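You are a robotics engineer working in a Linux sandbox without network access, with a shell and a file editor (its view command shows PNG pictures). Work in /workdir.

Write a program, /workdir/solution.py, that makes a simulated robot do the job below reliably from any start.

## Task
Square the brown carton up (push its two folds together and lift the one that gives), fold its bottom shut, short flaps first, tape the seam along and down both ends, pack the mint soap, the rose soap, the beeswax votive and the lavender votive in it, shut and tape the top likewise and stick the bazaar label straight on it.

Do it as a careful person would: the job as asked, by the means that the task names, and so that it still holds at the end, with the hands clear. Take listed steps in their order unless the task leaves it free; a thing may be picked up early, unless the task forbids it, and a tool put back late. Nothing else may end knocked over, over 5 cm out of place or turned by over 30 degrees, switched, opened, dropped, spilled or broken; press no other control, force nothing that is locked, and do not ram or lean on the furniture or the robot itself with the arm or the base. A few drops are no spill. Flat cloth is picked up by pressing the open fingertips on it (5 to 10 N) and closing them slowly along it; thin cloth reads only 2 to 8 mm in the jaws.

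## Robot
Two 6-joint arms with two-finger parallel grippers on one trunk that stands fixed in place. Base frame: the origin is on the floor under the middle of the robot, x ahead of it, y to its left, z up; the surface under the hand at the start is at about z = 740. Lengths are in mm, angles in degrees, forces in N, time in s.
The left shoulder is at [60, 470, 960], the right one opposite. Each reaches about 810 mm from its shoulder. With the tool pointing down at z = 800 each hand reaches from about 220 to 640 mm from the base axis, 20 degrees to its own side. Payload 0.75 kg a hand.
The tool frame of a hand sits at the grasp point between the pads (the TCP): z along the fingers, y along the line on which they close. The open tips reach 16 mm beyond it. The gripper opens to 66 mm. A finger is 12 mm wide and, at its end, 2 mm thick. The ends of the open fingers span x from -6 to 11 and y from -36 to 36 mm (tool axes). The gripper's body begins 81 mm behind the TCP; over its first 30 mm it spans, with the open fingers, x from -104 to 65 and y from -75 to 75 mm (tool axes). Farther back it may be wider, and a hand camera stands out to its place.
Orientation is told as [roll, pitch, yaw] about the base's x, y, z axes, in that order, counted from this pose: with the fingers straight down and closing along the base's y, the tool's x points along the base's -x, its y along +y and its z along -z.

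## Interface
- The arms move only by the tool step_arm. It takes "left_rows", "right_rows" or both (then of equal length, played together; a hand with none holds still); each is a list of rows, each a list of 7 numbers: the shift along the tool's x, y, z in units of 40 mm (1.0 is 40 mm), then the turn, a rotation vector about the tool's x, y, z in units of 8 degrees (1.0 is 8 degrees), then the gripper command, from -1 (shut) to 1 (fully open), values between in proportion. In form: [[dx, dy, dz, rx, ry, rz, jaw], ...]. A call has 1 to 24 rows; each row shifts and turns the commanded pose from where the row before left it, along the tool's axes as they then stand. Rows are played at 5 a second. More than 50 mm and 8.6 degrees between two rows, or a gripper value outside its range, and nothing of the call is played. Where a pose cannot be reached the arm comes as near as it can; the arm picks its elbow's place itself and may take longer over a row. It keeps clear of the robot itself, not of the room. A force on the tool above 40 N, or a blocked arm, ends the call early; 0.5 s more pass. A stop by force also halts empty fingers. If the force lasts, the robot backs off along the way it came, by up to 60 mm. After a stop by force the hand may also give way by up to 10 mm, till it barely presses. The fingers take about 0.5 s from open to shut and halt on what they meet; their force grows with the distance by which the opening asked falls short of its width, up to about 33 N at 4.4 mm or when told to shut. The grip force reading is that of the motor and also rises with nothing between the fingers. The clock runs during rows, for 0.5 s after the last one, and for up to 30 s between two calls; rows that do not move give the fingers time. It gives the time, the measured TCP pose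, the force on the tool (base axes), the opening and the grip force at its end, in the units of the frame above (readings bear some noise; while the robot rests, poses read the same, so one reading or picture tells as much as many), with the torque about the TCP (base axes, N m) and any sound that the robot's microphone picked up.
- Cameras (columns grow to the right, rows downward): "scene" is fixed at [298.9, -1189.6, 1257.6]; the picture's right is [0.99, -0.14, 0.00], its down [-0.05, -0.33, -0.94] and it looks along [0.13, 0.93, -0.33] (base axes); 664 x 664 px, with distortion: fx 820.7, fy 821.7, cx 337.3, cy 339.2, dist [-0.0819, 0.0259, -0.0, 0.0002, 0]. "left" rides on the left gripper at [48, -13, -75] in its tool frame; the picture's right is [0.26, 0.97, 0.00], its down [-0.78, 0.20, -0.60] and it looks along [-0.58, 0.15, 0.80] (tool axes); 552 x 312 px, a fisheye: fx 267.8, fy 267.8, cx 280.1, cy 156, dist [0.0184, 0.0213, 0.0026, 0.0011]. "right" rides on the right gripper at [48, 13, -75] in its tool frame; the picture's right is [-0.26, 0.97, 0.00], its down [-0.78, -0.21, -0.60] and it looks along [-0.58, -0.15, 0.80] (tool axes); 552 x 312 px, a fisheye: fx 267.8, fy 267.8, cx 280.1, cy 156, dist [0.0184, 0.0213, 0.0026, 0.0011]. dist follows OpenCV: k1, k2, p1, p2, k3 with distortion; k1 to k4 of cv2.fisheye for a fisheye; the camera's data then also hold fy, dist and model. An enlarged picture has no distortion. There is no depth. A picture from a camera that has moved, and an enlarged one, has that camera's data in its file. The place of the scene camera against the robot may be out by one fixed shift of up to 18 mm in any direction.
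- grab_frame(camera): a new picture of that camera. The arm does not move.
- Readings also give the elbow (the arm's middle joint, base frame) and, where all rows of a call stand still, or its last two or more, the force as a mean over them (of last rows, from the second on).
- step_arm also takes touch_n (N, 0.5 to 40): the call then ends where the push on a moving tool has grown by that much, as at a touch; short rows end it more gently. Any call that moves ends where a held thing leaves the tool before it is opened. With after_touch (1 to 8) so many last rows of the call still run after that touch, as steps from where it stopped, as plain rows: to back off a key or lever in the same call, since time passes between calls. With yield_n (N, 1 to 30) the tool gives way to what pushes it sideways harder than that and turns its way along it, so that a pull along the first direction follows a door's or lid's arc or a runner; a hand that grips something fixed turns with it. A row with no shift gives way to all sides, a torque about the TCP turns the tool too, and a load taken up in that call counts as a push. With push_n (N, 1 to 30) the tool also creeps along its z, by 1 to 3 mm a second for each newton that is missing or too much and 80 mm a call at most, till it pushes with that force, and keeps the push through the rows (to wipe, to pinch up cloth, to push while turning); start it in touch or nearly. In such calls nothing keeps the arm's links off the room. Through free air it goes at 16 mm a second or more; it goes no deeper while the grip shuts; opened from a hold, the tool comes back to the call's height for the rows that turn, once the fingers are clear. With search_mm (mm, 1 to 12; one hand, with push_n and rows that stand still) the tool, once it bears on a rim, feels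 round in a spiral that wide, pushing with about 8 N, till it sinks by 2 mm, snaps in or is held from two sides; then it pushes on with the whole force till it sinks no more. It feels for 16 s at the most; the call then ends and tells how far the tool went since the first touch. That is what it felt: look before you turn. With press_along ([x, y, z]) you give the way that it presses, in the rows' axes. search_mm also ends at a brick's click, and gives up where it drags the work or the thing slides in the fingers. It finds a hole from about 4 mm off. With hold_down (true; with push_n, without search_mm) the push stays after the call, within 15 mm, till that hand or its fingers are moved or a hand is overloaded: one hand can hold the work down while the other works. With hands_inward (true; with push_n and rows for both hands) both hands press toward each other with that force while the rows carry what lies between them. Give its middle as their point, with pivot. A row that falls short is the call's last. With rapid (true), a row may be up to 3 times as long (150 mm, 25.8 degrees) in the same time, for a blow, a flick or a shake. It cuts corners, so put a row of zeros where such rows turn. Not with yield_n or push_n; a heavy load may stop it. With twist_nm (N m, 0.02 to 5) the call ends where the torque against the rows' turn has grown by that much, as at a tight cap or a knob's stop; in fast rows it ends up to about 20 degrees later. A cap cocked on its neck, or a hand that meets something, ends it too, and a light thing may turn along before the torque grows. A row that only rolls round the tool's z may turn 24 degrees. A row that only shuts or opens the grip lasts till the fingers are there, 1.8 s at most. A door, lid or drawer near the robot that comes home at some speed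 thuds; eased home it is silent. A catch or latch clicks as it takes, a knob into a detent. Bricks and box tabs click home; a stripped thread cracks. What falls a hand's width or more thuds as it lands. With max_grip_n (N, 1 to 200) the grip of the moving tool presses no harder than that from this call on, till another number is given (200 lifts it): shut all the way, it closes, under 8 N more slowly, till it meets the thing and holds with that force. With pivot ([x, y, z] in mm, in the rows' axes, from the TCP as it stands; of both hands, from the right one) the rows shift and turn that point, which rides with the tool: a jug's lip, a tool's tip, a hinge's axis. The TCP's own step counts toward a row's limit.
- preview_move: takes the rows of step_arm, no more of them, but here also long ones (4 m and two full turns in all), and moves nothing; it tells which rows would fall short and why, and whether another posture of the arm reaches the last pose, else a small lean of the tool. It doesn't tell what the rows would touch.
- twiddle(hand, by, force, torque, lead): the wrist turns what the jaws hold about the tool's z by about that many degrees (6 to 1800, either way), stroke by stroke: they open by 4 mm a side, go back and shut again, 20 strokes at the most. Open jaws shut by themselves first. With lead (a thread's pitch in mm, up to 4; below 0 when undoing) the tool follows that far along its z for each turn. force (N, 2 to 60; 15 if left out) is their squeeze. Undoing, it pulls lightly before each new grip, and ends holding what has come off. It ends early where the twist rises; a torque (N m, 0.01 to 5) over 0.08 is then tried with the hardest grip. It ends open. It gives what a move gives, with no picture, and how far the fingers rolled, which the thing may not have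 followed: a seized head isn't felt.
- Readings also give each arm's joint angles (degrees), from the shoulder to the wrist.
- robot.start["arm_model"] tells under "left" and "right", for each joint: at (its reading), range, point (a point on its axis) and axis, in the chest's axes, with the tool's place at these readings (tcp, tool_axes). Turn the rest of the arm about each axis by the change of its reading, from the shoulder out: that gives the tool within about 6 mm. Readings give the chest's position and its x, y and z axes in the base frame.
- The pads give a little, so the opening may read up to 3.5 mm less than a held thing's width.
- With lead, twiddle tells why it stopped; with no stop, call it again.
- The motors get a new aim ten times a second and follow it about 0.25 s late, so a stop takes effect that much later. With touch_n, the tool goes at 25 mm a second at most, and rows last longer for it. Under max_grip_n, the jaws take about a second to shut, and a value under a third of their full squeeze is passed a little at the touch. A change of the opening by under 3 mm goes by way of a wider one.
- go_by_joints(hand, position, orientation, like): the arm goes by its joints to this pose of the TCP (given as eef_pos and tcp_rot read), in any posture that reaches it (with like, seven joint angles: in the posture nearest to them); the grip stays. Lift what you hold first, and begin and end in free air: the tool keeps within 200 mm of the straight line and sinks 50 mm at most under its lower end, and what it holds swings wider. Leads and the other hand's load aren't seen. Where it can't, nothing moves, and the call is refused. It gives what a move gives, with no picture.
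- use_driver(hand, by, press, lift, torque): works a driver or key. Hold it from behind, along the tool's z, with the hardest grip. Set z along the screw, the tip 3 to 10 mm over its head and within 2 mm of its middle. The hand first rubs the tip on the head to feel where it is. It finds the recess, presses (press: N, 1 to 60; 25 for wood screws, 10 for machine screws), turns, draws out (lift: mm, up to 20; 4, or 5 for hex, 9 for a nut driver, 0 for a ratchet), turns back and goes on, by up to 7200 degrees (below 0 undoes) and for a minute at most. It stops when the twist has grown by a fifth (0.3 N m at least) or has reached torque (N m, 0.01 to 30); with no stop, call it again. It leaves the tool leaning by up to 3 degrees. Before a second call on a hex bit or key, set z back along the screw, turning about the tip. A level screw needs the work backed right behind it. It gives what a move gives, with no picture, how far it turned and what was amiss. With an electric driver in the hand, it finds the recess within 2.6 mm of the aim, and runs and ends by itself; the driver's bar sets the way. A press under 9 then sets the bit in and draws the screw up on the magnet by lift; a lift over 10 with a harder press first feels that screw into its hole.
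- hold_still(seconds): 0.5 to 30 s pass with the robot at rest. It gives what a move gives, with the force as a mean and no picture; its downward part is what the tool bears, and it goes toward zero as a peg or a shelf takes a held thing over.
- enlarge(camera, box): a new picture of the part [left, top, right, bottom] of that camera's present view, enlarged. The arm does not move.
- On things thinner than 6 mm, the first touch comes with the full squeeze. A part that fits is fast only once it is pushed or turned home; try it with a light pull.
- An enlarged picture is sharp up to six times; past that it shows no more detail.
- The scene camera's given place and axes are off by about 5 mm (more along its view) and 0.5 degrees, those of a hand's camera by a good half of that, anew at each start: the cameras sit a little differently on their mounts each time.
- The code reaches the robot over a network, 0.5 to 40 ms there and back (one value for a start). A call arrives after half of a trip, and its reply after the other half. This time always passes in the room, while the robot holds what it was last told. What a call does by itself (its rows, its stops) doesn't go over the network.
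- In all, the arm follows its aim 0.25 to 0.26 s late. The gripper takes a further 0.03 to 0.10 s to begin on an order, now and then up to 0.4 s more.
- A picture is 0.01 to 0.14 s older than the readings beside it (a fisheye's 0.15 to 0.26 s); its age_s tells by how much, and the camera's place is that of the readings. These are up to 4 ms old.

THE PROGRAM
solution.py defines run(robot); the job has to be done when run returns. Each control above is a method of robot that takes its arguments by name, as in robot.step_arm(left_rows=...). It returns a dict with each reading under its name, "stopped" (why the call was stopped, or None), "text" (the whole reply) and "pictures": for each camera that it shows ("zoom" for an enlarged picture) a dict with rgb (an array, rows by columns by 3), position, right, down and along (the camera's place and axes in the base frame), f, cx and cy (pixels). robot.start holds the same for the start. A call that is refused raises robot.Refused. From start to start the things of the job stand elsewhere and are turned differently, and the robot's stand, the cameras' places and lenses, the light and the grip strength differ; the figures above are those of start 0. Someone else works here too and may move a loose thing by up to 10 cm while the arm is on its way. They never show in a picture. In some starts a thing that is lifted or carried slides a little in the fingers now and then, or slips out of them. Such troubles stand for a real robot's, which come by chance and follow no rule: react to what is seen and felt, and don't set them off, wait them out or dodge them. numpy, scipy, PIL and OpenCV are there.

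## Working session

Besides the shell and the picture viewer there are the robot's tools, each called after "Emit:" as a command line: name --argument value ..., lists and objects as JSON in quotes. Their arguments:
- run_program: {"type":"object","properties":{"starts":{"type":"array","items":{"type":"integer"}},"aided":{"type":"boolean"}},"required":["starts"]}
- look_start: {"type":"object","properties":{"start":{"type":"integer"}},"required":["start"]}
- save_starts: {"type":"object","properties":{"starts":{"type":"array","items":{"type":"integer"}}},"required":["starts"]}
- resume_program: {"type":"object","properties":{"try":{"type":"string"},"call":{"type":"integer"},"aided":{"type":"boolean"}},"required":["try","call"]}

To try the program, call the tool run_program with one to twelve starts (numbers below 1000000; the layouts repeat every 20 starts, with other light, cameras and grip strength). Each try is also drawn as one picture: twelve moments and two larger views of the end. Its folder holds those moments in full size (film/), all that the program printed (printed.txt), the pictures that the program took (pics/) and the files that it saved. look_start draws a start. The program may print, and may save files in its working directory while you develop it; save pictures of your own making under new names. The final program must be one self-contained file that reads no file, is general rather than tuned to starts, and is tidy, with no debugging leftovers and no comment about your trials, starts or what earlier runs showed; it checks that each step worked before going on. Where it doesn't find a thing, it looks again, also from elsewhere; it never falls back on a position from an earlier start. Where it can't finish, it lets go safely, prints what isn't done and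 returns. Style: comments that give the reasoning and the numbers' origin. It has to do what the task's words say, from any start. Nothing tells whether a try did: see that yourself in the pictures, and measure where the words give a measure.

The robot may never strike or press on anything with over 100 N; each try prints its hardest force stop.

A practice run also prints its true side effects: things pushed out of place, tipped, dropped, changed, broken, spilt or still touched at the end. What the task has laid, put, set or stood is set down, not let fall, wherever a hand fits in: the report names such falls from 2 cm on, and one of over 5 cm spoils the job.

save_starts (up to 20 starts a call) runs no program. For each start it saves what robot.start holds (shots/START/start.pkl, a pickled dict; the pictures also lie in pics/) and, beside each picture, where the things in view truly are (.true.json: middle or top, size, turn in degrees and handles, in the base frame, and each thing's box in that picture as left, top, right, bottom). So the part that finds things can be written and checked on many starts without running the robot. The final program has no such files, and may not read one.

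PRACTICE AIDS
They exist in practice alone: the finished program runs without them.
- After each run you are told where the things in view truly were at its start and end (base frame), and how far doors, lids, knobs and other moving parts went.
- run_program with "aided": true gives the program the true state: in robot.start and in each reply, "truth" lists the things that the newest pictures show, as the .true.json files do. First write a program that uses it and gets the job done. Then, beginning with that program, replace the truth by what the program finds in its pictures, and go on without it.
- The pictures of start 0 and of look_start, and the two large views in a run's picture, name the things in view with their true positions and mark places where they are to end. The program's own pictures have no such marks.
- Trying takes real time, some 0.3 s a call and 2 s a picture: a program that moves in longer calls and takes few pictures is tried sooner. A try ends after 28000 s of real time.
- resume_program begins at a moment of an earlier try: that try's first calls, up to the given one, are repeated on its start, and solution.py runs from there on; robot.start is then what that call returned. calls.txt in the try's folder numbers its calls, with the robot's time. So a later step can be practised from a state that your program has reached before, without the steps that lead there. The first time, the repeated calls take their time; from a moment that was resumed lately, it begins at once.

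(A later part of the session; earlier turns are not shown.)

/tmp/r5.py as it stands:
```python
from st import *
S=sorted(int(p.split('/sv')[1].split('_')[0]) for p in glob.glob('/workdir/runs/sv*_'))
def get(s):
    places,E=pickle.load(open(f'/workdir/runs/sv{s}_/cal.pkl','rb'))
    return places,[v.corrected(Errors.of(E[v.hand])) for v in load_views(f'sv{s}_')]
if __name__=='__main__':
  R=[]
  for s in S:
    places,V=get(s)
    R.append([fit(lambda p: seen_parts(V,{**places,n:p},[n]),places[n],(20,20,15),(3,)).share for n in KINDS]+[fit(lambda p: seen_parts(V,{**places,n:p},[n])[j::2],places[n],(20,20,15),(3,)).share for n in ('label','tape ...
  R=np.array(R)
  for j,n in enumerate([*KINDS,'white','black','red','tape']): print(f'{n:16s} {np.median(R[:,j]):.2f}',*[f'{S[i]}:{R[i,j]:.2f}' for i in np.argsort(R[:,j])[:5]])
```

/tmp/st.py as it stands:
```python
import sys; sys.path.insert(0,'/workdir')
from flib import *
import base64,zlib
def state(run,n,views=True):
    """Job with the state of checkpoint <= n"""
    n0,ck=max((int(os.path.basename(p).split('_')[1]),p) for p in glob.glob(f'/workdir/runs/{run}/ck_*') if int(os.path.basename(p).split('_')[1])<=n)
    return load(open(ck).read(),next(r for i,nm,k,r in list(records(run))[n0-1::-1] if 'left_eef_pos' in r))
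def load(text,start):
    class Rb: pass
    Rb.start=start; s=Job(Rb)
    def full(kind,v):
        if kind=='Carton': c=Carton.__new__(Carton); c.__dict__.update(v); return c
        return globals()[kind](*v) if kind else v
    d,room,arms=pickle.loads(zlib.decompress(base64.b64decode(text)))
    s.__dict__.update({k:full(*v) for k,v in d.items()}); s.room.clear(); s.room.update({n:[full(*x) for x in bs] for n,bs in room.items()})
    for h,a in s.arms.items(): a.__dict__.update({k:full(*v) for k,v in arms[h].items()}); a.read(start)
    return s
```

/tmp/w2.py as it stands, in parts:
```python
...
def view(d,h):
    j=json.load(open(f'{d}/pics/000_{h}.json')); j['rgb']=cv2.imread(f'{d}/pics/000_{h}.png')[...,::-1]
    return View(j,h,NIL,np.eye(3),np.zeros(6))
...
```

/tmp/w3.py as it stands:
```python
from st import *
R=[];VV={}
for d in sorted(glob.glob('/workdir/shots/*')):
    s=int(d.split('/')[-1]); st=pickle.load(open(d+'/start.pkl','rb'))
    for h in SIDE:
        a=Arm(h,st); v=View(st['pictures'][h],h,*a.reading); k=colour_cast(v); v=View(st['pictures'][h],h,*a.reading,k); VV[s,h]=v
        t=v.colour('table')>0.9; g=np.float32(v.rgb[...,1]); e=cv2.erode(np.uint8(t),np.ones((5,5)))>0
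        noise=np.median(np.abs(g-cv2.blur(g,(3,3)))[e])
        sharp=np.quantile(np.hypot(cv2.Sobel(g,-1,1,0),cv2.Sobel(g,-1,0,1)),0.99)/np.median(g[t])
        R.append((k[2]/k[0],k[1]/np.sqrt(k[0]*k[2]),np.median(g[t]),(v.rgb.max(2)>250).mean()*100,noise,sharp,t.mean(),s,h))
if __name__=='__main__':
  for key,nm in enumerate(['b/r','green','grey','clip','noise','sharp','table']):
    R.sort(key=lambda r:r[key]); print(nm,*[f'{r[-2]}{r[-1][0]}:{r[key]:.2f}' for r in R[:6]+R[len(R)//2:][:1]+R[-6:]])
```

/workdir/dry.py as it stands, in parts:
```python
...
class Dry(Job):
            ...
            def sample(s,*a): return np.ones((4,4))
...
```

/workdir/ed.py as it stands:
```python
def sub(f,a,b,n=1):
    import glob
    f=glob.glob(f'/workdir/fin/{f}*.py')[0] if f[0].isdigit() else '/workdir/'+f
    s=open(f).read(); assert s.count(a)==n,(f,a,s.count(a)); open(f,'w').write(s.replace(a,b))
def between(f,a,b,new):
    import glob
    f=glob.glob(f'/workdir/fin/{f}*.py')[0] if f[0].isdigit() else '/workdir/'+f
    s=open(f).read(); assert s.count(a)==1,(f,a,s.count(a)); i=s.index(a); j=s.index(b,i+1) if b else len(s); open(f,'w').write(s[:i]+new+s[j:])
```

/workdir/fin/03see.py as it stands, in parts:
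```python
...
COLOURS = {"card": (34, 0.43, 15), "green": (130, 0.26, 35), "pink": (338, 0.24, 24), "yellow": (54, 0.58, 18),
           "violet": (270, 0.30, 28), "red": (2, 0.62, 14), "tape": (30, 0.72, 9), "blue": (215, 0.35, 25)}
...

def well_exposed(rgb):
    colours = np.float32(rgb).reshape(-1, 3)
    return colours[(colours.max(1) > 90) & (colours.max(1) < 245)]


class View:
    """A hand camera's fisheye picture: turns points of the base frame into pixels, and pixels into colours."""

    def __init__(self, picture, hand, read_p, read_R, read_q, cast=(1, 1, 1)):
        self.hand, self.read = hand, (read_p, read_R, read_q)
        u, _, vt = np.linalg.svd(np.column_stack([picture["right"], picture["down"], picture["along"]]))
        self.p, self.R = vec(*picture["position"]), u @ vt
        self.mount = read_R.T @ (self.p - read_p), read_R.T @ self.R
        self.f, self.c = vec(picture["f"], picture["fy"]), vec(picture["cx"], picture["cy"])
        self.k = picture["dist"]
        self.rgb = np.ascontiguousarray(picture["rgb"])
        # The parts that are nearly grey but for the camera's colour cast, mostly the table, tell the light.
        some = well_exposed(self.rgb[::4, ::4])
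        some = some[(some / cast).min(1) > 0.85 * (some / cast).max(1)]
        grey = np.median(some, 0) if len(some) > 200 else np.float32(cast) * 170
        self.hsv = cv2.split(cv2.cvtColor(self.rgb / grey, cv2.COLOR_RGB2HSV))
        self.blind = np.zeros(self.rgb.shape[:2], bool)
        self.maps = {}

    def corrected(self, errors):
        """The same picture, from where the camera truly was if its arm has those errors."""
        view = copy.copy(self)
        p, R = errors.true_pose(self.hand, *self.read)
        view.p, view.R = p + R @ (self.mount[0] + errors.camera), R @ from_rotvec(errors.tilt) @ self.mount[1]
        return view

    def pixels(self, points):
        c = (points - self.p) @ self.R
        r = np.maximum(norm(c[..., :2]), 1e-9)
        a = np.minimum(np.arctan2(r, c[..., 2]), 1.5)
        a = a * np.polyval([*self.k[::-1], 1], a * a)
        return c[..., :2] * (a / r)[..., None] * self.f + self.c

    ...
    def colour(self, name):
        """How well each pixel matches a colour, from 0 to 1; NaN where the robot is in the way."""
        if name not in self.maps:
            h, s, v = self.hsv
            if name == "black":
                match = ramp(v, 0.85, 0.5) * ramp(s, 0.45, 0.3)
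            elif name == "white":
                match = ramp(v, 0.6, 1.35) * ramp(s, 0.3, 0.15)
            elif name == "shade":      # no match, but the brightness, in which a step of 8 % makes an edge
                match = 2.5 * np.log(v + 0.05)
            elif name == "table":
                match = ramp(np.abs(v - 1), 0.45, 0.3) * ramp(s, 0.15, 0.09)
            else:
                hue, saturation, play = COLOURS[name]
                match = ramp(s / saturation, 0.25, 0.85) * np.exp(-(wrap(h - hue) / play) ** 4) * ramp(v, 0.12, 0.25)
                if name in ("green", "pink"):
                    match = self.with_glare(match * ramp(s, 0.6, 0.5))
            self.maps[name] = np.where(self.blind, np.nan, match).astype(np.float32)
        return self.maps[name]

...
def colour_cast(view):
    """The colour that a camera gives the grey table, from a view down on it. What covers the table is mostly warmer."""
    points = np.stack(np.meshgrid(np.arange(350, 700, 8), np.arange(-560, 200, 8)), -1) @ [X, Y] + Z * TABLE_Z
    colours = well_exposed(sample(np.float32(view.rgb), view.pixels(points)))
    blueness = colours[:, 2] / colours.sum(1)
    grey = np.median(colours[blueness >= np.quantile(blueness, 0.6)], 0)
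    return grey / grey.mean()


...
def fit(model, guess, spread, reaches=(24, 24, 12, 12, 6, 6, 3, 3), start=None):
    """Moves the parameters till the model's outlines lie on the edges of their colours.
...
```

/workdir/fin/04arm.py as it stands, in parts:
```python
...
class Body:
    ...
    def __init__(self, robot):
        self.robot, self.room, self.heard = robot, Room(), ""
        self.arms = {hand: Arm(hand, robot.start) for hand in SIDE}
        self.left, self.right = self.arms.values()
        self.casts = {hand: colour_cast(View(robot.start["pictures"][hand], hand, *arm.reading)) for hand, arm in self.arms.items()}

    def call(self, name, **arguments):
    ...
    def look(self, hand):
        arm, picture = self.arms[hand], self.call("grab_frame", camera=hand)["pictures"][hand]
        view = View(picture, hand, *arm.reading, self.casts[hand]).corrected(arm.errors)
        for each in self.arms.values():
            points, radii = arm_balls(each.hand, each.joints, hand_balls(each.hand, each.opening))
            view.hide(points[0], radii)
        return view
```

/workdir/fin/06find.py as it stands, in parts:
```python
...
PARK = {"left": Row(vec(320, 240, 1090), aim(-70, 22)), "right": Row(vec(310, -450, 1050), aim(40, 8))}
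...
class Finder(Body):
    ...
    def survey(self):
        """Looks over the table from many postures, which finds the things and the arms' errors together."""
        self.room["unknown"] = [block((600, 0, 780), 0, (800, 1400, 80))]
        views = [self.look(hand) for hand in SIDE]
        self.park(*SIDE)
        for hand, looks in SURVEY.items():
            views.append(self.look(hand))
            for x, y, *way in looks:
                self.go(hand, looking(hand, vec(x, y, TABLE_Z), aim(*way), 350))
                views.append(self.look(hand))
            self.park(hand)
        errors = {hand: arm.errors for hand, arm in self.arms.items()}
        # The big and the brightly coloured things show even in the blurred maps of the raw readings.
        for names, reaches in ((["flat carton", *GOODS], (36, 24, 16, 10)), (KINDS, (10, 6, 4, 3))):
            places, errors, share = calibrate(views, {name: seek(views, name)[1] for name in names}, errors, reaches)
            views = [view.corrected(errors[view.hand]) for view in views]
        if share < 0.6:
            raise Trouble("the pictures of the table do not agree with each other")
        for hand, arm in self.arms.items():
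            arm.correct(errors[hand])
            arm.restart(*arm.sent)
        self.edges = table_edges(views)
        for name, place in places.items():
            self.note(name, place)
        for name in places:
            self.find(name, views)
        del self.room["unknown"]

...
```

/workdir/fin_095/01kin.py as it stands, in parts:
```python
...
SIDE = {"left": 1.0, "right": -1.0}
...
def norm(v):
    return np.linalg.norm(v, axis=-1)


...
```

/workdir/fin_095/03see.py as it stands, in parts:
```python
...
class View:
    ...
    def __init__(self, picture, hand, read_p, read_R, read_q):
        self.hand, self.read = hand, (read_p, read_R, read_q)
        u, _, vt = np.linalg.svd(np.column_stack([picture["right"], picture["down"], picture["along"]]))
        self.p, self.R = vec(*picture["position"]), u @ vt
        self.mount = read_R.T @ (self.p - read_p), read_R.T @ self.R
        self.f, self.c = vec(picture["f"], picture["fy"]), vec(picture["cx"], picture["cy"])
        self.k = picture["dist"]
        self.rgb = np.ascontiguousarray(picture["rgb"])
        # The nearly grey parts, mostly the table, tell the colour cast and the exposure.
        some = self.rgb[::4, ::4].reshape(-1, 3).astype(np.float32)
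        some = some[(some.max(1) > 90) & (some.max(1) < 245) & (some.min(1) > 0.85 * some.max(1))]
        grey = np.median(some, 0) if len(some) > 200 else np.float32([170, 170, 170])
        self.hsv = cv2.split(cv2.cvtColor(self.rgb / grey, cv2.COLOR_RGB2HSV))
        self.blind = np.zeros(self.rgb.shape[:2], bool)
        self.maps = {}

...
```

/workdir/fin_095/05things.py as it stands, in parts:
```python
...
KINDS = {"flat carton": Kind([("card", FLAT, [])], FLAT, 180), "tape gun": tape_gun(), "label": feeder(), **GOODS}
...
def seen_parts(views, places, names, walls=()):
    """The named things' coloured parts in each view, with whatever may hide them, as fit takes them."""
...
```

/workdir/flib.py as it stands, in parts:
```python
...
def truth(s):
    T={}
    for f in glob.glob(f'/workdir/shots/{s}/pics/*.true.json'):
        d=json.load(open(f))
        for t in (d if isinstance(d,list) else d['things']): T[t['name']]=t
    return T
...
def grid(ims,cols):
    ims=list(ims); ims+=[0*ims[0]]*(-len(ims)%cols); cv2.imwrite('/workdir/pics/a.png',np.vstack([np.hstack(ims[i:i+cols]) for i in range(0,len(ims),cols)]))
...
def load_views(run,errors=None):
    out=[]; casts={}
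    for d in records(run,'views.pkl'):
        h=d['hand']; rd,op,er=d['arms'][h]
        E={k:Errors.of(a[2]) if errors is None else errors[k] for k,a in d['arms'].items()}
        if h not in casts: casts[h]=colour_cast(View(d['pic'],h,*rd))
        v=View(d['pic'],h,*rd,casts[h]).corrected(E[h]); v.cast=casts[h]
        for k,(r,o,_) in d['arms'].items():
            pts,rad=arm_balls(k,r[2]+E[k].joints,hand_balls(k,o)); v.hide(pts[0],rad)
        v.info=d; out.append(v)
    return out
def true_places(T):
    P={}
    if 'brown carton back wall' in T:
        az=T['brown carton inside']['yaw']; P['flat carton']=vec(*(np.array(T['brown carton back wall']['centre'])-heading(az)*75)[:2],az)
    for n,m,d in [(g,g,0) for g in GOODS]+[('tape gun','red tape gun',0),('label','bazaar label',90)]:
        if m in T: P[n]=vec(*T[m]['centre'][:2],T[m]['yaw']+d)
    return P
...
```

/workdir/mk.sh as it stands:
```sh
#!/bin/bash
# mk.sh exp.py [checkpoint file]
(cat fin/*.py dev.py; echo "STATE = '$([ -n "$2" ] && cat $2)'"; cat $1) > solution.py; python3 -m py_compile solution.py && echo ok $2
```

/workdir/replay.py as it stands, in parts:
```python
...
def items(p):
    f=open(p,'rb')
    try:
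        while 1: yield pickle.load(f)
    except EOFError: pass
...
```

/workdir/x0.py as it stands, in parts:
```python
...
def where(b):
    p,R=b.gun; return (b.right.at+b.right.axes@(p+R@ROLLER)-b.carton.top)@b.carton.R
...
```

View /workdir/pics/a.png

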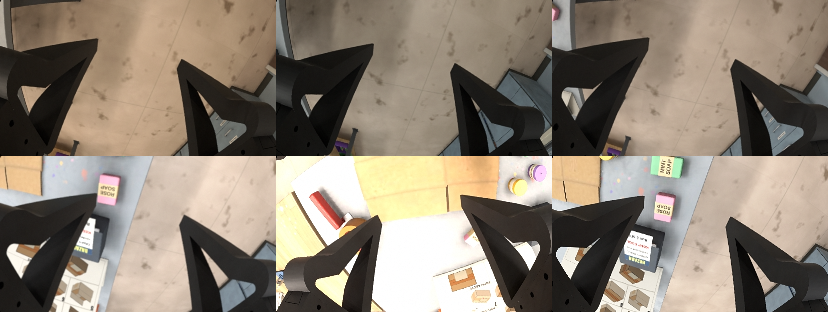

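```bash
cat > /tmp/w5.py <<'E'
from st import *
R=[]
for d in sorted(glob.glob('/workdir/shots/*')):
    s=int(d.split('/')[-1]); st=pickle.load(open(d+'/start.pkl','rb'))
    R.append(np.r_[s,st['left_eef_pos'],st['left_tcp_rot'],st['right_eef_pos'],st['right_tcp_rot'],st['left_opening'],st['right_opening'],st['chest position']])
R=np.array(R); print(R.min(0)); print(np.median(R,0)); print(R.max(0))
for s in (1062,1050,1042,13): print(R[R[:,0]==s][0])
for s in (2,1002,1022,1042,1062,10,1050): print(s,{k[:6]:v for k,v in true_places(truth(s)).items()})
E
cd /tmp; python3 w5.py
```

```text
[   0.   260.3   -0.3  947.9   -1.1    0.4   -0.4  269.8 -415.8  948.7   -0.9    0.3    0.    65.7   65.7   -0.2   -0.3  959.8]
[1029.5  334.4  126.4 1022.9    0.7    0.6   -0.2  346.3 -167.2 1013.4   -0.6    0.6    0.2   66.    66.     0.     0.   960. ]
[1079.   452.3  723.6 1078.5    1.     1.2    0.2  460.3  -53.5 1078.4   -0.2    0.8    0.4   66.5   66.3    0.2    0.2  960.2]
[1062.   319.1  722.5  995.8   -1.1    1.2    0.2  319.8 -149.  1010.9   -0.7    0.4    0.1   65.9   66.1    0.     0.1  960. ]
[1050.   338.6  702.9 1037.2   -1.     1.2    0.1  328.7 -128.3 1030.5   -0.8    0.5    0.1   66.1   65.8   -0.    -0.3  959.9]
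[1042.   320.3  723.6 1062.1   -1.1    1.2    0.2  272.1  -95.3 1071.5   -0.8    0.5    0.2   66.2   65.8   -0.1   -0.   960.1]
[ 13.  452.3 333.1 981.8   0.2   0.9  -0.1 343.9 -74.7 991.6  -0.9   0.5   0.2  66.4  65.9   0.    0.  960.1]
2 {'flat c': array([ 463.4, -211.1, -109. ]), 'beeswa': array([492.,  93., -67.]), 'lavend': array([605.,  75.,  20.]), 'mint s': array([350.,  62.,  69.]), 'rose s': array([384., 198., 153.]), 'label': array([592., 201.,   4.])}
1002 {'flat c': array([ 463.4, -211.1, -109. ]), 'beeswa': array([492.,  93., -67.]), 'lavend': array([605.,  75.,  20.]), 'mint s': array([350.,  62.,  69.]), 'rose s': array([384., 198., 153.]), 'label': array([592., 201.,   4.])}
1022 {'flat c': array([ 463.4, -211.1, -109. ]), 'beeswa': array([492.,  93., -67.]), 'lavend': array([605.,  75.,  20.]), 'mint s': array([350.,  62.,  69.]), 'rose s': array([384., 198., 153.]), 'label': array([592., 201.,   4.])}
1042 {'flat c': array([ 463.4, -211.1, -109. ]), 'beeswa': array([492.,  93., -67.]), 'lavend': array([605.,  75.,  20.]), 'mint s': array([350.,  62.,  69.]), 'rose s': array([384., 198., 153.]), 'label': array([592., 201.,   4.])}
1062 {'flat c': array([ 463.4, -211.1, -109. ]), 'beeswa': array([492.,  93., -67.]), 'lavend': array([605.,  75.,  20.]), 'mint s': array([350.,  62.,  69.]), 'rose s': array([384., 198., 153.]), 'label': array([592., 201.,   4.])}
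10 {'flat c': array([ 434.9, -221.1,  -93. ]), 'beeswa': array([550.,  10., 175.]), 'lavend': array([460.,  52.,  46.]), 'mint s': array([297.,  37.,  89.]), 'rose s': array([410., 147.,  34.]), 'label': array([567., 125.,   0.])}
1050 {'flat c': array([ 434.9, -221.1,  -93. ]), 'beeswa': array([550.,  10., 175.]), 'lavend': array([460.,  52.,  46.]), 'mint s': array([297.,  37.,  89.]), 'rose s': array([410., 147.,  34.]), 'label': array([567., 125.,   0.])}
```

```bash
cd /workdir && cat > /tmp/e1.py <<'E'
from ed import *
sub('04','''        self.casts = {hand: colour_cast(View(robot.start["pictures"][hand], hand, *arm.reading)) for hand, arm in self.arms.items()}
''','''        self.casts = dict.fromkeys(SIDE, np.ones(3))
''')
sub('03','read_R, read_q, cast=(1, 1, 1)):','read_R, read_q, cast):')
sub('06','''            views.append(self.look(hand))
            for x, y, *way in looks:''','''            self.casts[hand] = colour_cast(self.look(hand))
            views.append(self.look(hand))
            for x, y, *way in looks:''')
sub('03','''    blueness = colours[:, 2] / colours.sum(1)
''','''    if len(colours) < 200:
        return np.ones(3)
    blueness = colours[:, 2] / colours.sum(1)
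''')
sub('flib.py',"""        if h not in casts: casts[h]=colour_cast(View(d['pic'],h,*rd))
        v=View(d['pic'],h,*rd,casts[h]).corrected(E[h]); v.cast=casts[h]""","""        if h not in casts and norm(rd[0]-PARK[h].p)<25: casts[h]=colour_cast(View(d['pic'],h,*rd,np.ones(3)))
        v=View(d['pic'],h,*rd,casts.get(h,np.ones(3))).corrected(E[h]); v.cast=casts.get(h)""")
E
PYTHONPATH=. python3 /tmp/e1.py; cd /tmp; sed -i 's/h,\*a.reading); k=/h,*a.reading,np.ones(3)); k=/; s/^        t=v.colour/        if a.p[1]>500: continue\n        t=v.colour/' w3.py; cat >> w3.py <<'E'
  pick=[]
  for key,ends in ((3,(-1,-2,-3,-4,-5,-6)),(2,(0,1,2)),(0,(0,1,-1))):
    R.sort(key=lambda r:r[key]); pick+=[R[e][-2:] for e in ends]
  grid([cv2.putText(VV[p].rgb[...,::-1].copy(),str(p),(5,300),0,.7,(0,0,255),2) for p in pick],3)
E
python3 w3.py
```

```text
b/r 1068l:0.73 1023l:0.82 1037r:0.84 1047r:0.85 9l:0.85 1008r:0.86 1067l:0.96 1028l:1.09 1005l:1.11 1005r:1.12 1043l:1.12 1043r:1.13 1034r:1.16
green 1074l:0.96 1068l:0.97 1039r:0.97 1076l:0.97 1073l:0.98 1039l:0.98 1073r:1.01 18l:1.04 1009l:1.04 5r:1.04 1008r:1.04 1000r:1.04 1033l:1.04
grey 14l:120.00 1071l:120.00 1060l:124.00 1076l:127.00 1008l:128.00 6l:130.00 1061r:169.00 1036r:219.00 1071r:225.00 1019l:225.00 1049r:230.00 1043r:239.00 1041r:255.00
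clip 14l:0.00 1071l:0.00 1060l:0.00 1076l:0.00 1064l:0.00 1040l:0.00 1009l:0.35 1068r:14.01 1070l:23.20 1049r:29.28 1043r:32.30 1019l:36.04 1041r:57.60
noise 1041r:0.33 14l:0.44 1071l:0.44 1060l:0.44 1064l:0.44 1040l:0.44 1016l:0.56 1068r:0.56 1070l:0.56 1049r:0.56 1043r:0.56 1046r:0.61 1019l:0.67
sharp 1052r:1.66 1020r:1.71 1010r:1.71 1025r:1.72 1035r:1.73 1048r:1.78 1058l:2.37 1008l:2.95 1048l:2.99 7l:3.02 5l:3.03 1017l:3.03 9l:3.04
table 1044l:0.13 1052l:0.14 1004l:0.14 13l:0.14 4l:0.15 1026l:0.15 4r:0.25 1045r:0.34 11r:0.34 1049r:0.37 1058r:0.38 1041r:0.40 1009r:0.43
```

View /workdir/pics/a.png

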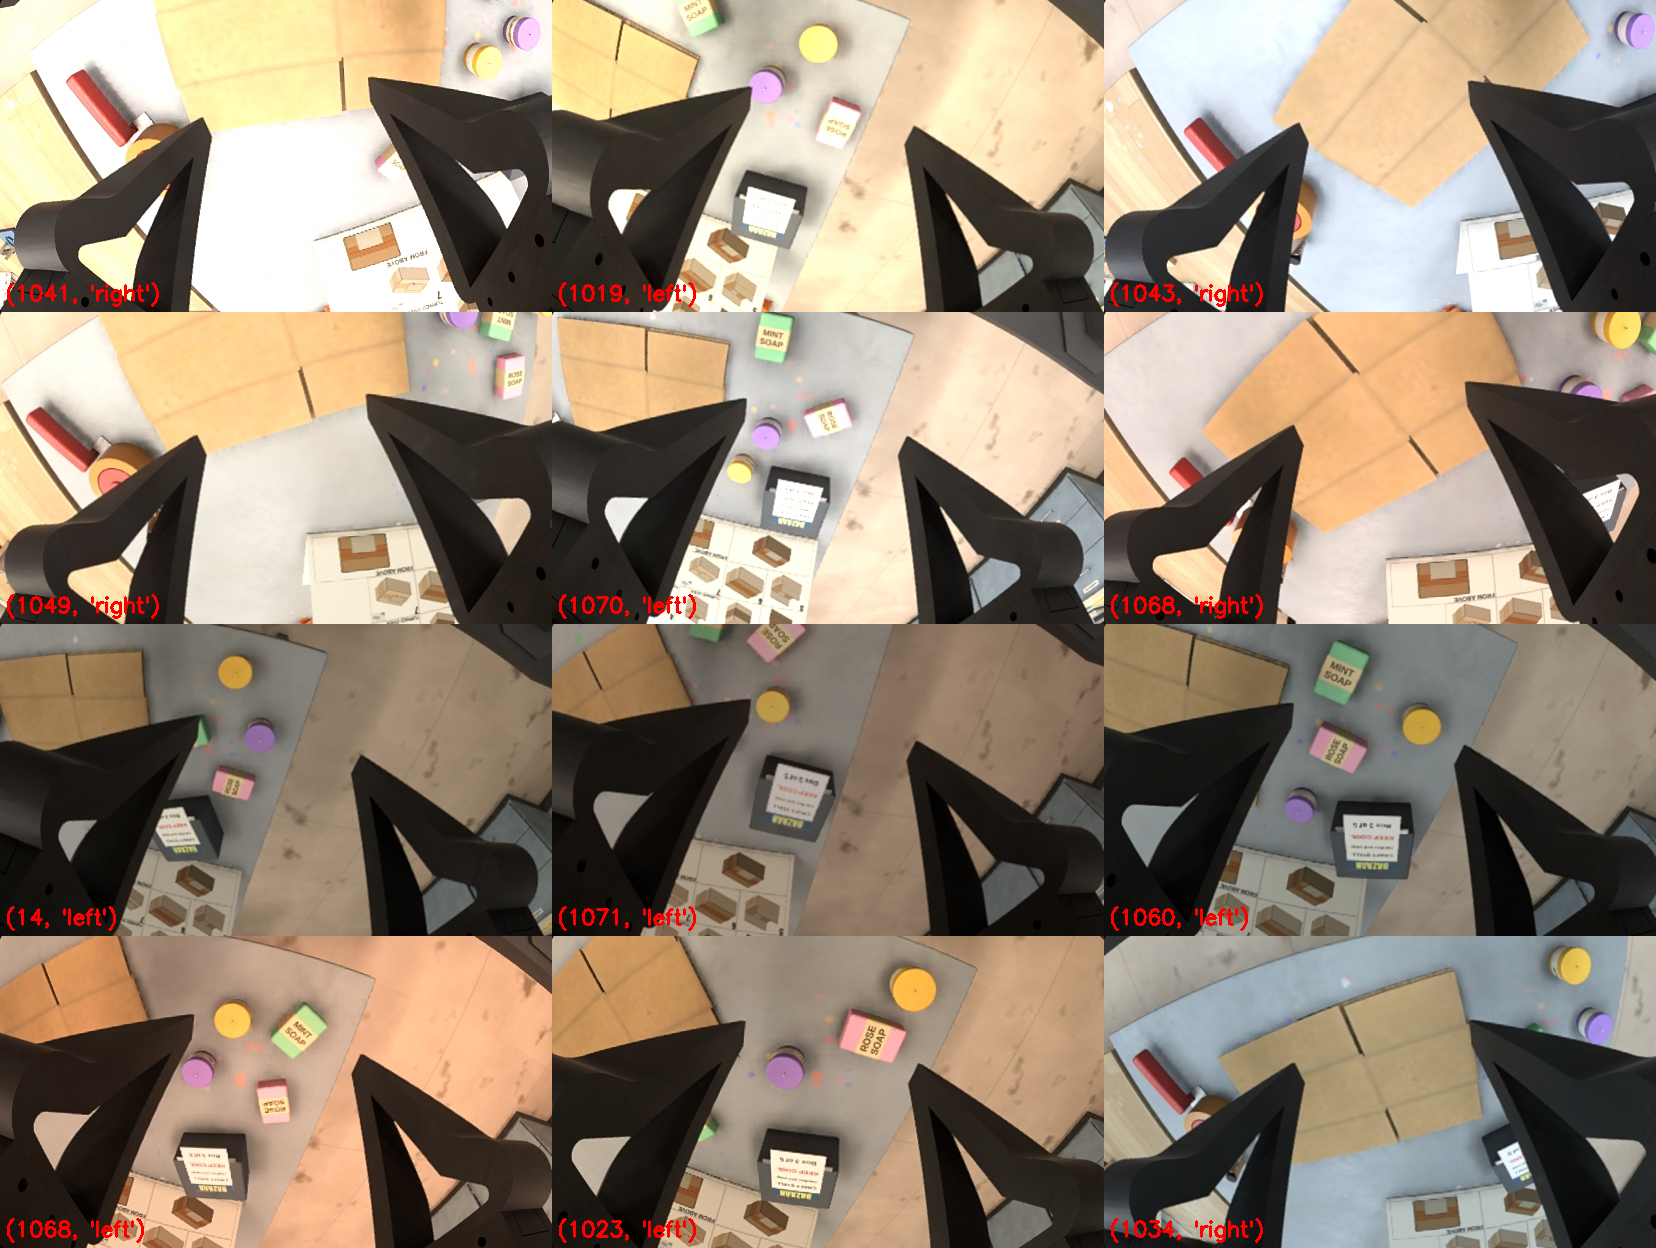

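```bash
cd /workdir && cat > /tmp/e1.py <<'E'
from ed import *
between('03','def well_exposed(rgb):','class View:','')
sub('03','''        some = well_exposed(self.rgb[::4, ::4])
        some = some[(some / cast).min(1) > 0.85 * (some / cast).max(1)]
''','''        some = self.rgb[::4, ::4].reshape(-1, 3).astype(np.float32)
        some = some[(some.max(1) > 90) & (some.max(1) < 245) & ((some / cast).min(1) > 0.85 * (some / cast).max(1))]
''')
sub('03','''    colours = well_exposed(sample(np.float32(view.rgb), view.pixels(points)))
    if len(colours) < 200:
        return np.ones(3)
''','''    colours = sample(np.float32(view.rgb), view.pixels(points)).reshape(-1, 3)
    colours = colours[colours.sum(1) >= np.nanmean(colours.sum(1)) * 0.7]      # not the black fingers
''')
sub('03','''                hue, saturation, play = COLOURS[name]
''','''                hue, saturation, play = COLOURS[name]
                if name == "card":      # overexposed, its red is clipped first, which turns it yellow
                    h = np.where((self.rgb[..., 0] > 250) & (h < 66), np.minimum(h, hue), h)
''')
E
PYTHONPATH=. python3 /tmp/e1.py; cd /tmp; cat > w6.py <<'E'
from r5 import *
for s in (63,9,69,78,33,62):
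    places,V=get(s)
    print(s,[np.round(V[i].cast*100) for i in (2,9)],[round(fit(lambda p: seen_parts(V,{**places,n:p},[n]),places[n],(20,20,15),(3,)).share,2) for n in KINDS])
E
python3 w6.py; cd /workdir; sed -n 1,30p dry.py | cut -c1-200; ./mk.sh all.py
```

```text
63 [array([111.,  99.,  90.], dtype=float32), array([102., 102.,  96.], dtype=float32)] [np.float64(0.97), np.float64(0.64), np.float64(0.66), np.float64(0.9), np.float64(0.96), np.float64(0.84), np.float64(0.73)]
9 [array([108., 101.,  91.], dtype=float32), array([104., 101.,  95.], dtype=float32)] [np.float64(0.82), np.float64(0.68), np.float64(0.69), np.float64(0.96), np.float64(0.93), np.float64(0.89), np.float64(0.93)]
69 [array([103., 100.,  97.], dtype=float32), array([101., 100.,  98.], dtype=float32)] [np.float64(0.85), np.float64(0.57), np.float64(0.56), np.float64(0.92), np.float64(0.95), np.float64(0.83), np.float64(0.82)]
78 [array([104., 102.,  95.], dtype=float32), array([104., 102.,  94.], dtype=float32)] [np.float64(0.88), np.float64(0.57), np.float64(0.69), np.float64(0.89), np.float64(0.99), np.float64(0.84), np.float64(0.62)]
33 [array([104., 101.,  95.], dtype=float32), array([102., 103.,  96.], dtype=float32)] [np.float64(0.97), np.float64(0.61), np.float64(0.65), np.float64(0.9), np.float64(0.8), np.float64(0.8), np.float64(0.87)]
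62 [array([102., 102.,  96.], dtype=float32), array([103., 103.,  95.], dtype=float32)] [np.float64(0.93), np.float64(0.68), np.float64(0.76), np.float64(0.85), np.float64(0.94), np.float64(0.81), np.float64(0.78)]
"""kinematic dry run of the plans: python3 dry.py layouts..."""
exec(open('/workdir/flib.py').read())
st=pickle.load(open('/workdir/shots/0/start.pkl','rb'))
class M: start=st
LAY=pickle.load(open('/workdir/layouts.pkl','rb'))
def tape_contrast(v,c): return np.ones(100)
class Dry(Job):
    rows=0; out=[]; width=46
    def play(s,rows,may_stop=False,**o):
        for h,some in rows.items():
            a=s.arms[h]; st=a.steps(some); a.played(st,a.encode(st)[1],None,False); a.at,a.axes,a.joints=a.p,a.R,a.q; a.opening=max(a.jaw,s.width if a.jaw<1 else 0)
        s.rows+=len(some)+2.5
    def look(s,h):
        class W:
            def sample(s,*a): return np.ones((4,4))
        return W()
    def refit(s,n,v): s.note(n,s.places[n]); return True
    def feel(s,*a,**k): return True
    def fit_carton(s,views,make,guesses,spread): return Fit(guesses[0],1,100,np.zeros(12))
    def see_label(s,m,h): s.look_at('right',m,280,s.carton.yaw,25); return 0
    def see_packed(s,n,p): s.note(n,np.r_[p,FLOOR]); return True
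    def push_open(s,l,r,u,k): s.move('left',*l.way); s.move('right',*r.way,Row(r.way[-1].p+Z*100))
    def take_gun(s): s.width=22; super().take_gun(); s.width=46
    def lay_strip(s): super().lay_strip(); s.width=46; s.n_strips+=1
    n_strips=0
    def fit_gun(s): return Fit(vec(*GRIP,53,0,0),1,50,0)
    def is_taped(s):
        if s.n_strips==0: return False
        r=super().is_taped(); s.n_strips=0; return r
    def see_gun_in_hand(s):
ok
```

Emit:
run_program --starts '[1041,1019,1043,1049,1070,1068,1071,1060,1023,1034,1062,128]' --aided true

```text
start 1041: the program ran to its end; ended at 1851 s after 1014 calls; force stops 0; side effects: none; picture: runs/100_start1041/film.png
truly, at the start (base frame, mm): mint soap middle [339.0, 46.0, 753.0], turned 58.0 degrees; brown carton inside top [337.0, -141.0, 818.0], turned -97.0 degrees; rose soap middle [600.0, -125.0, 753.0], turned 38.0 degrees; beeswax votive middle [461.0, 15.0, 758.0], turned 168.0 degrees; lavender votive middle [427.0, 91.0, 758.0], turned 20.0 degrees; bazaar label middle [571.0, 117.0, 815.0], turned -86.0 degrees; brown carton back wall middle [363.0, -296.0, 751.0], turned to 178.0 degrees (shut 90.0, open 0.0); brown carton back top flap middle [451.0, -307.0, 751.0], turned to 0.0 degrees (shut 90.0, open 0.0); brown carton right wall middle [358.0, -331.0, 744.0], turned to 2.0 degrees (shut 90.0, open 0.0); brown carton back bottom flap middle [274.0, -285.0, 751.0], turned to 0.0 degrees (shut 90.0, open 0.0); brown carton right top flap middle [443.0, -341.0, 744.0], turned to -0.0 degrees (shut 90.0, open 0.0); brown carton right bottom flap middle [274.0, -320.0, 744.0], turned to -0.0 degrees (shut 90.0, open 0.0); brown carton left wall middle [385.0, -112.0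, 748.0], turned to 2.0 degrees (shut 90.0, open 0.0); brown carton front top flap middle [469.0, -158.0, 742.0], turned to 0.0 degrees (shut 90.0, open 0.0); brown carton front bottom flap middle [293.0, -136.0, 742.0], turned to 0.0 degrees (shut 90.0, open 0.0); brown carton left top flap middle [470.0, -122.0, 748.0], turned to 0.0 degrees (shut 90.0, open 0.0)
truly, at the end (base frame, mm): brown carton middle [463.0, -142.0, 792.0], turned -47.0 degrees; bazaar label middle [430.0, -176.0, 845.0], turned -136.0 degrees; brown carton back top flap middle [383.0, -225.0, 843.0], turned to 90.2 degrees (shut 90.0, open 0.0); brown carton right top flap middle [458.0, -251.0, 839.0], turned to 90.4 degrees (shut 90.0, open 0.0); brown carton back wall middle [355.0, -251.0, 792.0], turned to 92.3 degrees (shut 90.0, open 0.0); red tape gun middle [474.0, -501.0, 769.0], turned 14.0 degrees; brown carton right wall middle [485.0, -278.0, 792.0], turned to 87.7 degrees (shut 90.0, open 0.0); brown carton front top flap middle [435.0, -168.0, 843.0], turned to 90.3 degrees (shut 90.0, open 0.0); brown carton left top flap middle [360.0, -142.0, 838.0], turned to 92.2 degrees (shut 90.0, open 0.0); brown carton back bottom flap middle [383.0, -225.0, 742.0], turned to 90.0 degrees (shut 90.0, open 0.0); brown carton right bottom flap middle [458.0, -251.0, 745.0], turned to 89.7 degrees (shut 90.0, open 0.0); brown carton left wall middle [332.0, -115.0, 792.0], turned to 87.7 degrees (shut 90.0, open 0.0); label feeder middle [597.0, 119.0, 777.0], turned -86.0 degrees
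truly, parts that move: brown carton back wall turns from 90 (shut) to 0 (open) degrees: 178 at the start, 64.6 to 178 on the way, 92.3 at the end; brown carton back top flap turns from 90 (shut) to 0 (open) degrees: 0 at the start, -51.8 to 90.4 on the way, 90.2 at the end; brown carton right wall turns from 90 (shut) to 0 (open) degrees: 2 at the start, 2 to 115.4 on the way, 87.7 at the end; brown carton back bottom flap turns from 90 (shut) to 0 (open) degrees: 0 at the start, -12 to 90.4 on the way, 90 at the end; brown carton right top flap turns from 90 (shut) to 0 (open) degrees: -0 at the start, -0 to 166.7 on the way, 90.4 at the end; brown carton right bottom flap turns from 90 (shut) to 0 (open) degrees: -0 at the start, -0 to 167 on the way, 89.7 at the end; brown carton left wall turns from 90 (shut) to 0 (open) degrees: 2 at the start, 2 to 115.4 on the way, 87.7 at the end; brown carton front top flap turns from 90 (shut) to 0 (open) degrees: 0 at the start, -35.3 to 90.4 on the way, 90.3 at the end

start 1019: the program ran to its end; ended at 1799 s after 982 calls; force stops 0; side effects: none; picture: runs/100_start1019/film.png
truly, at the start (base frame, mm): mint soap middle [351.0, -91.0, 753.0], turned 123.0 degrees; brown carton inside top [477.0, -212.0, 818.0], turned -105.0 degrees; rose soap middle [468.0, 143.0, 753.0], turned -95.0 degrees; beeswax votive middle [357.0, 82.0, 758.0], turned 157.0 degrees; lavender votive middle [434.0, 29.0, 758.0], turned 81.0 degrees; bazaar label middle [641.0, 73.0, 815.0], turned -92.0 degrees; brown carton left bottom flap middle [447.0, -167.0, 748.0], turned to 0.0 degrees (shut 90.0, open 0.0); brown carton front bottom flap middle [434.0, -200.0, 742.0], turned to 0.0 degrees (shut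 90.0, open 0.0); brown carton back bottom flap middle [395.0, -345.0, 751.0], turned to 0.0 degrees (shut 90.0, open 0.0); brown carton left wall middle [529.0, -189.0, 748.0], turned to 2.0 degrees (shut 90.0, open 0.0); brown carton right bottom flap middle [390.0, -380.0, 744.0], turned to -0.0 degrees (shut 90.0, open 0.0); brown carton back wall middle [481.0, -368.0, 751.0], turned to 178.0 degrees (shut 90.0, open 0.0); brown carton right wall middle [472.0, -402.0, 744.0], turned to 2.0 degrees (shut 90.0, open 0.0); brown carton left top flap middle [611.0, -211.0, 748.0], turned to 0.0 degrees (shut 90.0, open 0.0); brown carton front top flap middle [606.0, -246.0, 742.0], turned to 0.0 degrees (shut 90.0, open 0.0); brown carton back top flap middle [567.0, -391.0, 751.0], turned to 0.0 degrees (shut 90.0, open 0.0)
truly, at the end (base frame, mm): brown carton middle [448.0, -136.0, 792.0], turned -46.0 degrees; bazaar label middle [414.0, -167.0, 845.0], turned -135.0 degrees; brown carton back top flap middle [370.0, -222.0, 843.0], turned to 90.1 degrees (shut 90.0, open 0.0); brown carton right top flap middle [446.0, -246.0, 839.0], turned to 90.0 degrees (shut 90.0, open 0.0); brown carton back wall middle [343.0, -248.0, 792.0], turned to 92.6 degrees (shut 90.0, open 0.0); brown carton right wall middle [473.0, -272.0, 792.0], turned to 87.4 degrees (shut 90.0, open 0.0); brown carton front top flap middle [421.0, -163.0, 843.0], turned to 90.3 degrees (shut 90.0, open 0.0); brown carton left top flap middle [345.0, -138.0, 839.0], turned to 90.6 degrees (shut 90.0, open 0.0); brown carton back bottom flap middle [370.0, -222.0, 742.0], turned to 90.0 degrees (shut 90.0, open 0.0); brown carton left wall middle [317.0, -112.0, 792.0], turned to 87.4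 degrees (shut 90.0, open 0.0); red tape gun middle [579.0, -592.0, 769.0], turned 12.0 degrees
truly, parts that move: brown carton left bottom flap turns from 90 (shut) to 0 (open) degrees: 0 at the start, 0 to 168.2 on the way, 89.7 at the end; brown carton front bottom flap turns from 90 (shut) to 0 (open) degrees: 0 at the start, -1.5 to 90.4 on the way, 90 at the end; brown carton back bottom flap turns from 90 (shut) to 0 (open) degrees: 0 at the start, -2.9 to 90.4 on the way, 90 at the end; brown carton left wall turns from 90 (shut) to 0 (open) degrees: 2 at the start, 2 to 119.9 on the way, 87.4 at the end; brown carton right bottom flap turns from 90 (shut) to 0 (open) degrees: -0 at the start, -0 to 168.6 on the way, 89.7 at the end; brown carton back wall turns from 90 (shut) to 0 (open) degrees: 178 at the start, 60.1 to 178 on the way, 92.6 at the end; brown carton right wall turns from 90 (shut) to 0 (open) degrees: 2 at the start, 2 to 119.9 on the way, 87.4 at the end; brown carton left top flap turns from 90 (shut) to 0 (open) degrees: 0 at the start, 0 to 170.3 on the way, 90.6 at the end

start 1043: the program ran to its end; ended at 1734 s after 927 calls; force stops 0; side effects: none; picture: runs/100_start1043/film.png
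truly, at the start (base frame, mm): brown carton middle [448.0, -230.0, 742.0], turned -56.0 degrees; mint soap middle [624.0, -140.0, 753.0], turned -44.0 degrees; brown carton inside top [411.0, -255.0, 818.0], turned -56.0 degrees; rose soap middle [412.0, 90.0, 753.0], turned 178.0 degrees; beeswax votive middle [340.0, 112.0, 758.0], turned -119.0 degrees; lavender votive middle [480.0, -2.0, 758.0], turned 153.0 degrees; bazaar label middle [629.0, 44.0, 815.0], turned -83.0 degrees; brown carton back bottom flap middle [459.0, -404.0, 751.0], turned to 0.0 degrees (shut 90.0, open 0.0); brown carton front bottom flap middle [374.0, -280.0, 742.0], turned to 0.0 degrees (shut 90.0, open 0.0); brown carton back wall middle [532.0, -354.0, 751.0], turned to 178.0 degrees (shut 90.0, open 0.0); brown carton left bottom flap middle [358.0, -249.0, 748.0], turned to 0.0 degrees (shut 90.0, open 0.0); brown carton left wall middle [428.0, -201.0, 748.0], turned to 2.0 degrees (shut 90.0, open 0.0); brown carton back top flap middle [605.0, -304.0, 751.0], turned to 0.0 degrees (shut 90.0, open 0.0); brown carton front top flap middle [521.0, -180.0, 742.0], turned to 0.0 degrees (shut 90.0, open 0.0); brown carton left top flap middle [498.0, -154.0, 748.0], turned to 0.0 degrees (shut 90.0, open 0.0); red tape gun middle [589.0, -583.0, 769.0], turned 11.0 degrees
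truly, at the end (base frame, mm): brown carton middle [450.0, -141.0, 792.0], turned -46.0 degrees; mint soap middle [396.0, -151.0, 760.0], turned -29.0 degrees; bazaar label middle [421.0, -173.0, 845.0], turned -136.0 degrees; brown carton back top flap middle [370.0, -225.0, 843.0], turned to 90.2 degrees (shut 90.0, open 0.0); brown carton right top flap middle [446.0, -251.0, 839.0], turned to 90.8 degrees (shut 90.0, open 0.0); brown carton back wall middle [343.0, -251.0, 792.0], turned to 92.5 degrees (shut 90.0, open 0.0); brown carton right wall middle [473.0, -277.0, 792.0], turned to 87.5 degrees (shut 90.0, open 0.0); brown carton front top flap middle [422.0, -167.0, 843.0], turned to 90.4 degrees (shut 90.0, open 0.0); brown carton left top flap middle [346.0, -142.0, 838.0], turned to 92.1 degrees (shut 90.0, open 0.0); brown carton left wall middle [319.0, -115.0, 792.0], turned to 87.5 degrees (shut 90.0, open 0.0); brown carton front bottom flap middle [422.0, -167.0, 742.0], turned to 90.0 degrees (shut 90.0, open 0.0); brown carton left bottom flap middle [347.0, -142.0, 745.0], turned to 89.7 degrees (shut 90.0, open 0.0); red tape gun middle [600.0, -584.0, 769.0], turned 11.0 degrees
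truly, parts that move: brown carton back bottom flap turns from 90 (shut) to 0 (open) degrees: 0 at the start, -2.8 to 90.4 on the way, 90 at the end; brown carton front bottom flap turns from 90 (shut) to 0 (open) degrees: 0 at the start, -1.6 to 90.4 on the way, 90 at the end; brown carton back wall turns from 90 (shut) to 0 (open) degrees: 178 at the start, 63.7 to 178 on the way, 92.5 at the end; brown carton left bottom flap turns from 90 (shut) to 0 (open) degrees: 0 at the start, 0 to 168.6 on the way, 89.7 at the end; brown carton left wall turns from 90 (shut) to 0 (open) degrees: 2 at the start, 2 to 116.3 on the way, 87.5 at the end; brown carton back top flap turns from 90 (shut) to 0 (open) degrees: 0 at the start, -45.1 to 90.4 on the way, 90.2 at the end; brown carton front top flap turns from 90 (shut) to 0 (open) degrees: 0 at the start, -35.3 to 90.4 on the way, 90.4 at the end; brown carton left top flap turns from 90 (shut) to 0 (open) degrees: 0 at the start, -0.7 to 172 on the way, 92.1 at the end

start 1049: the program ran to its end; ended at 1959 s after 1028 calls; force stops 0; side effects: none; picture: runs/100_start1049/film.png
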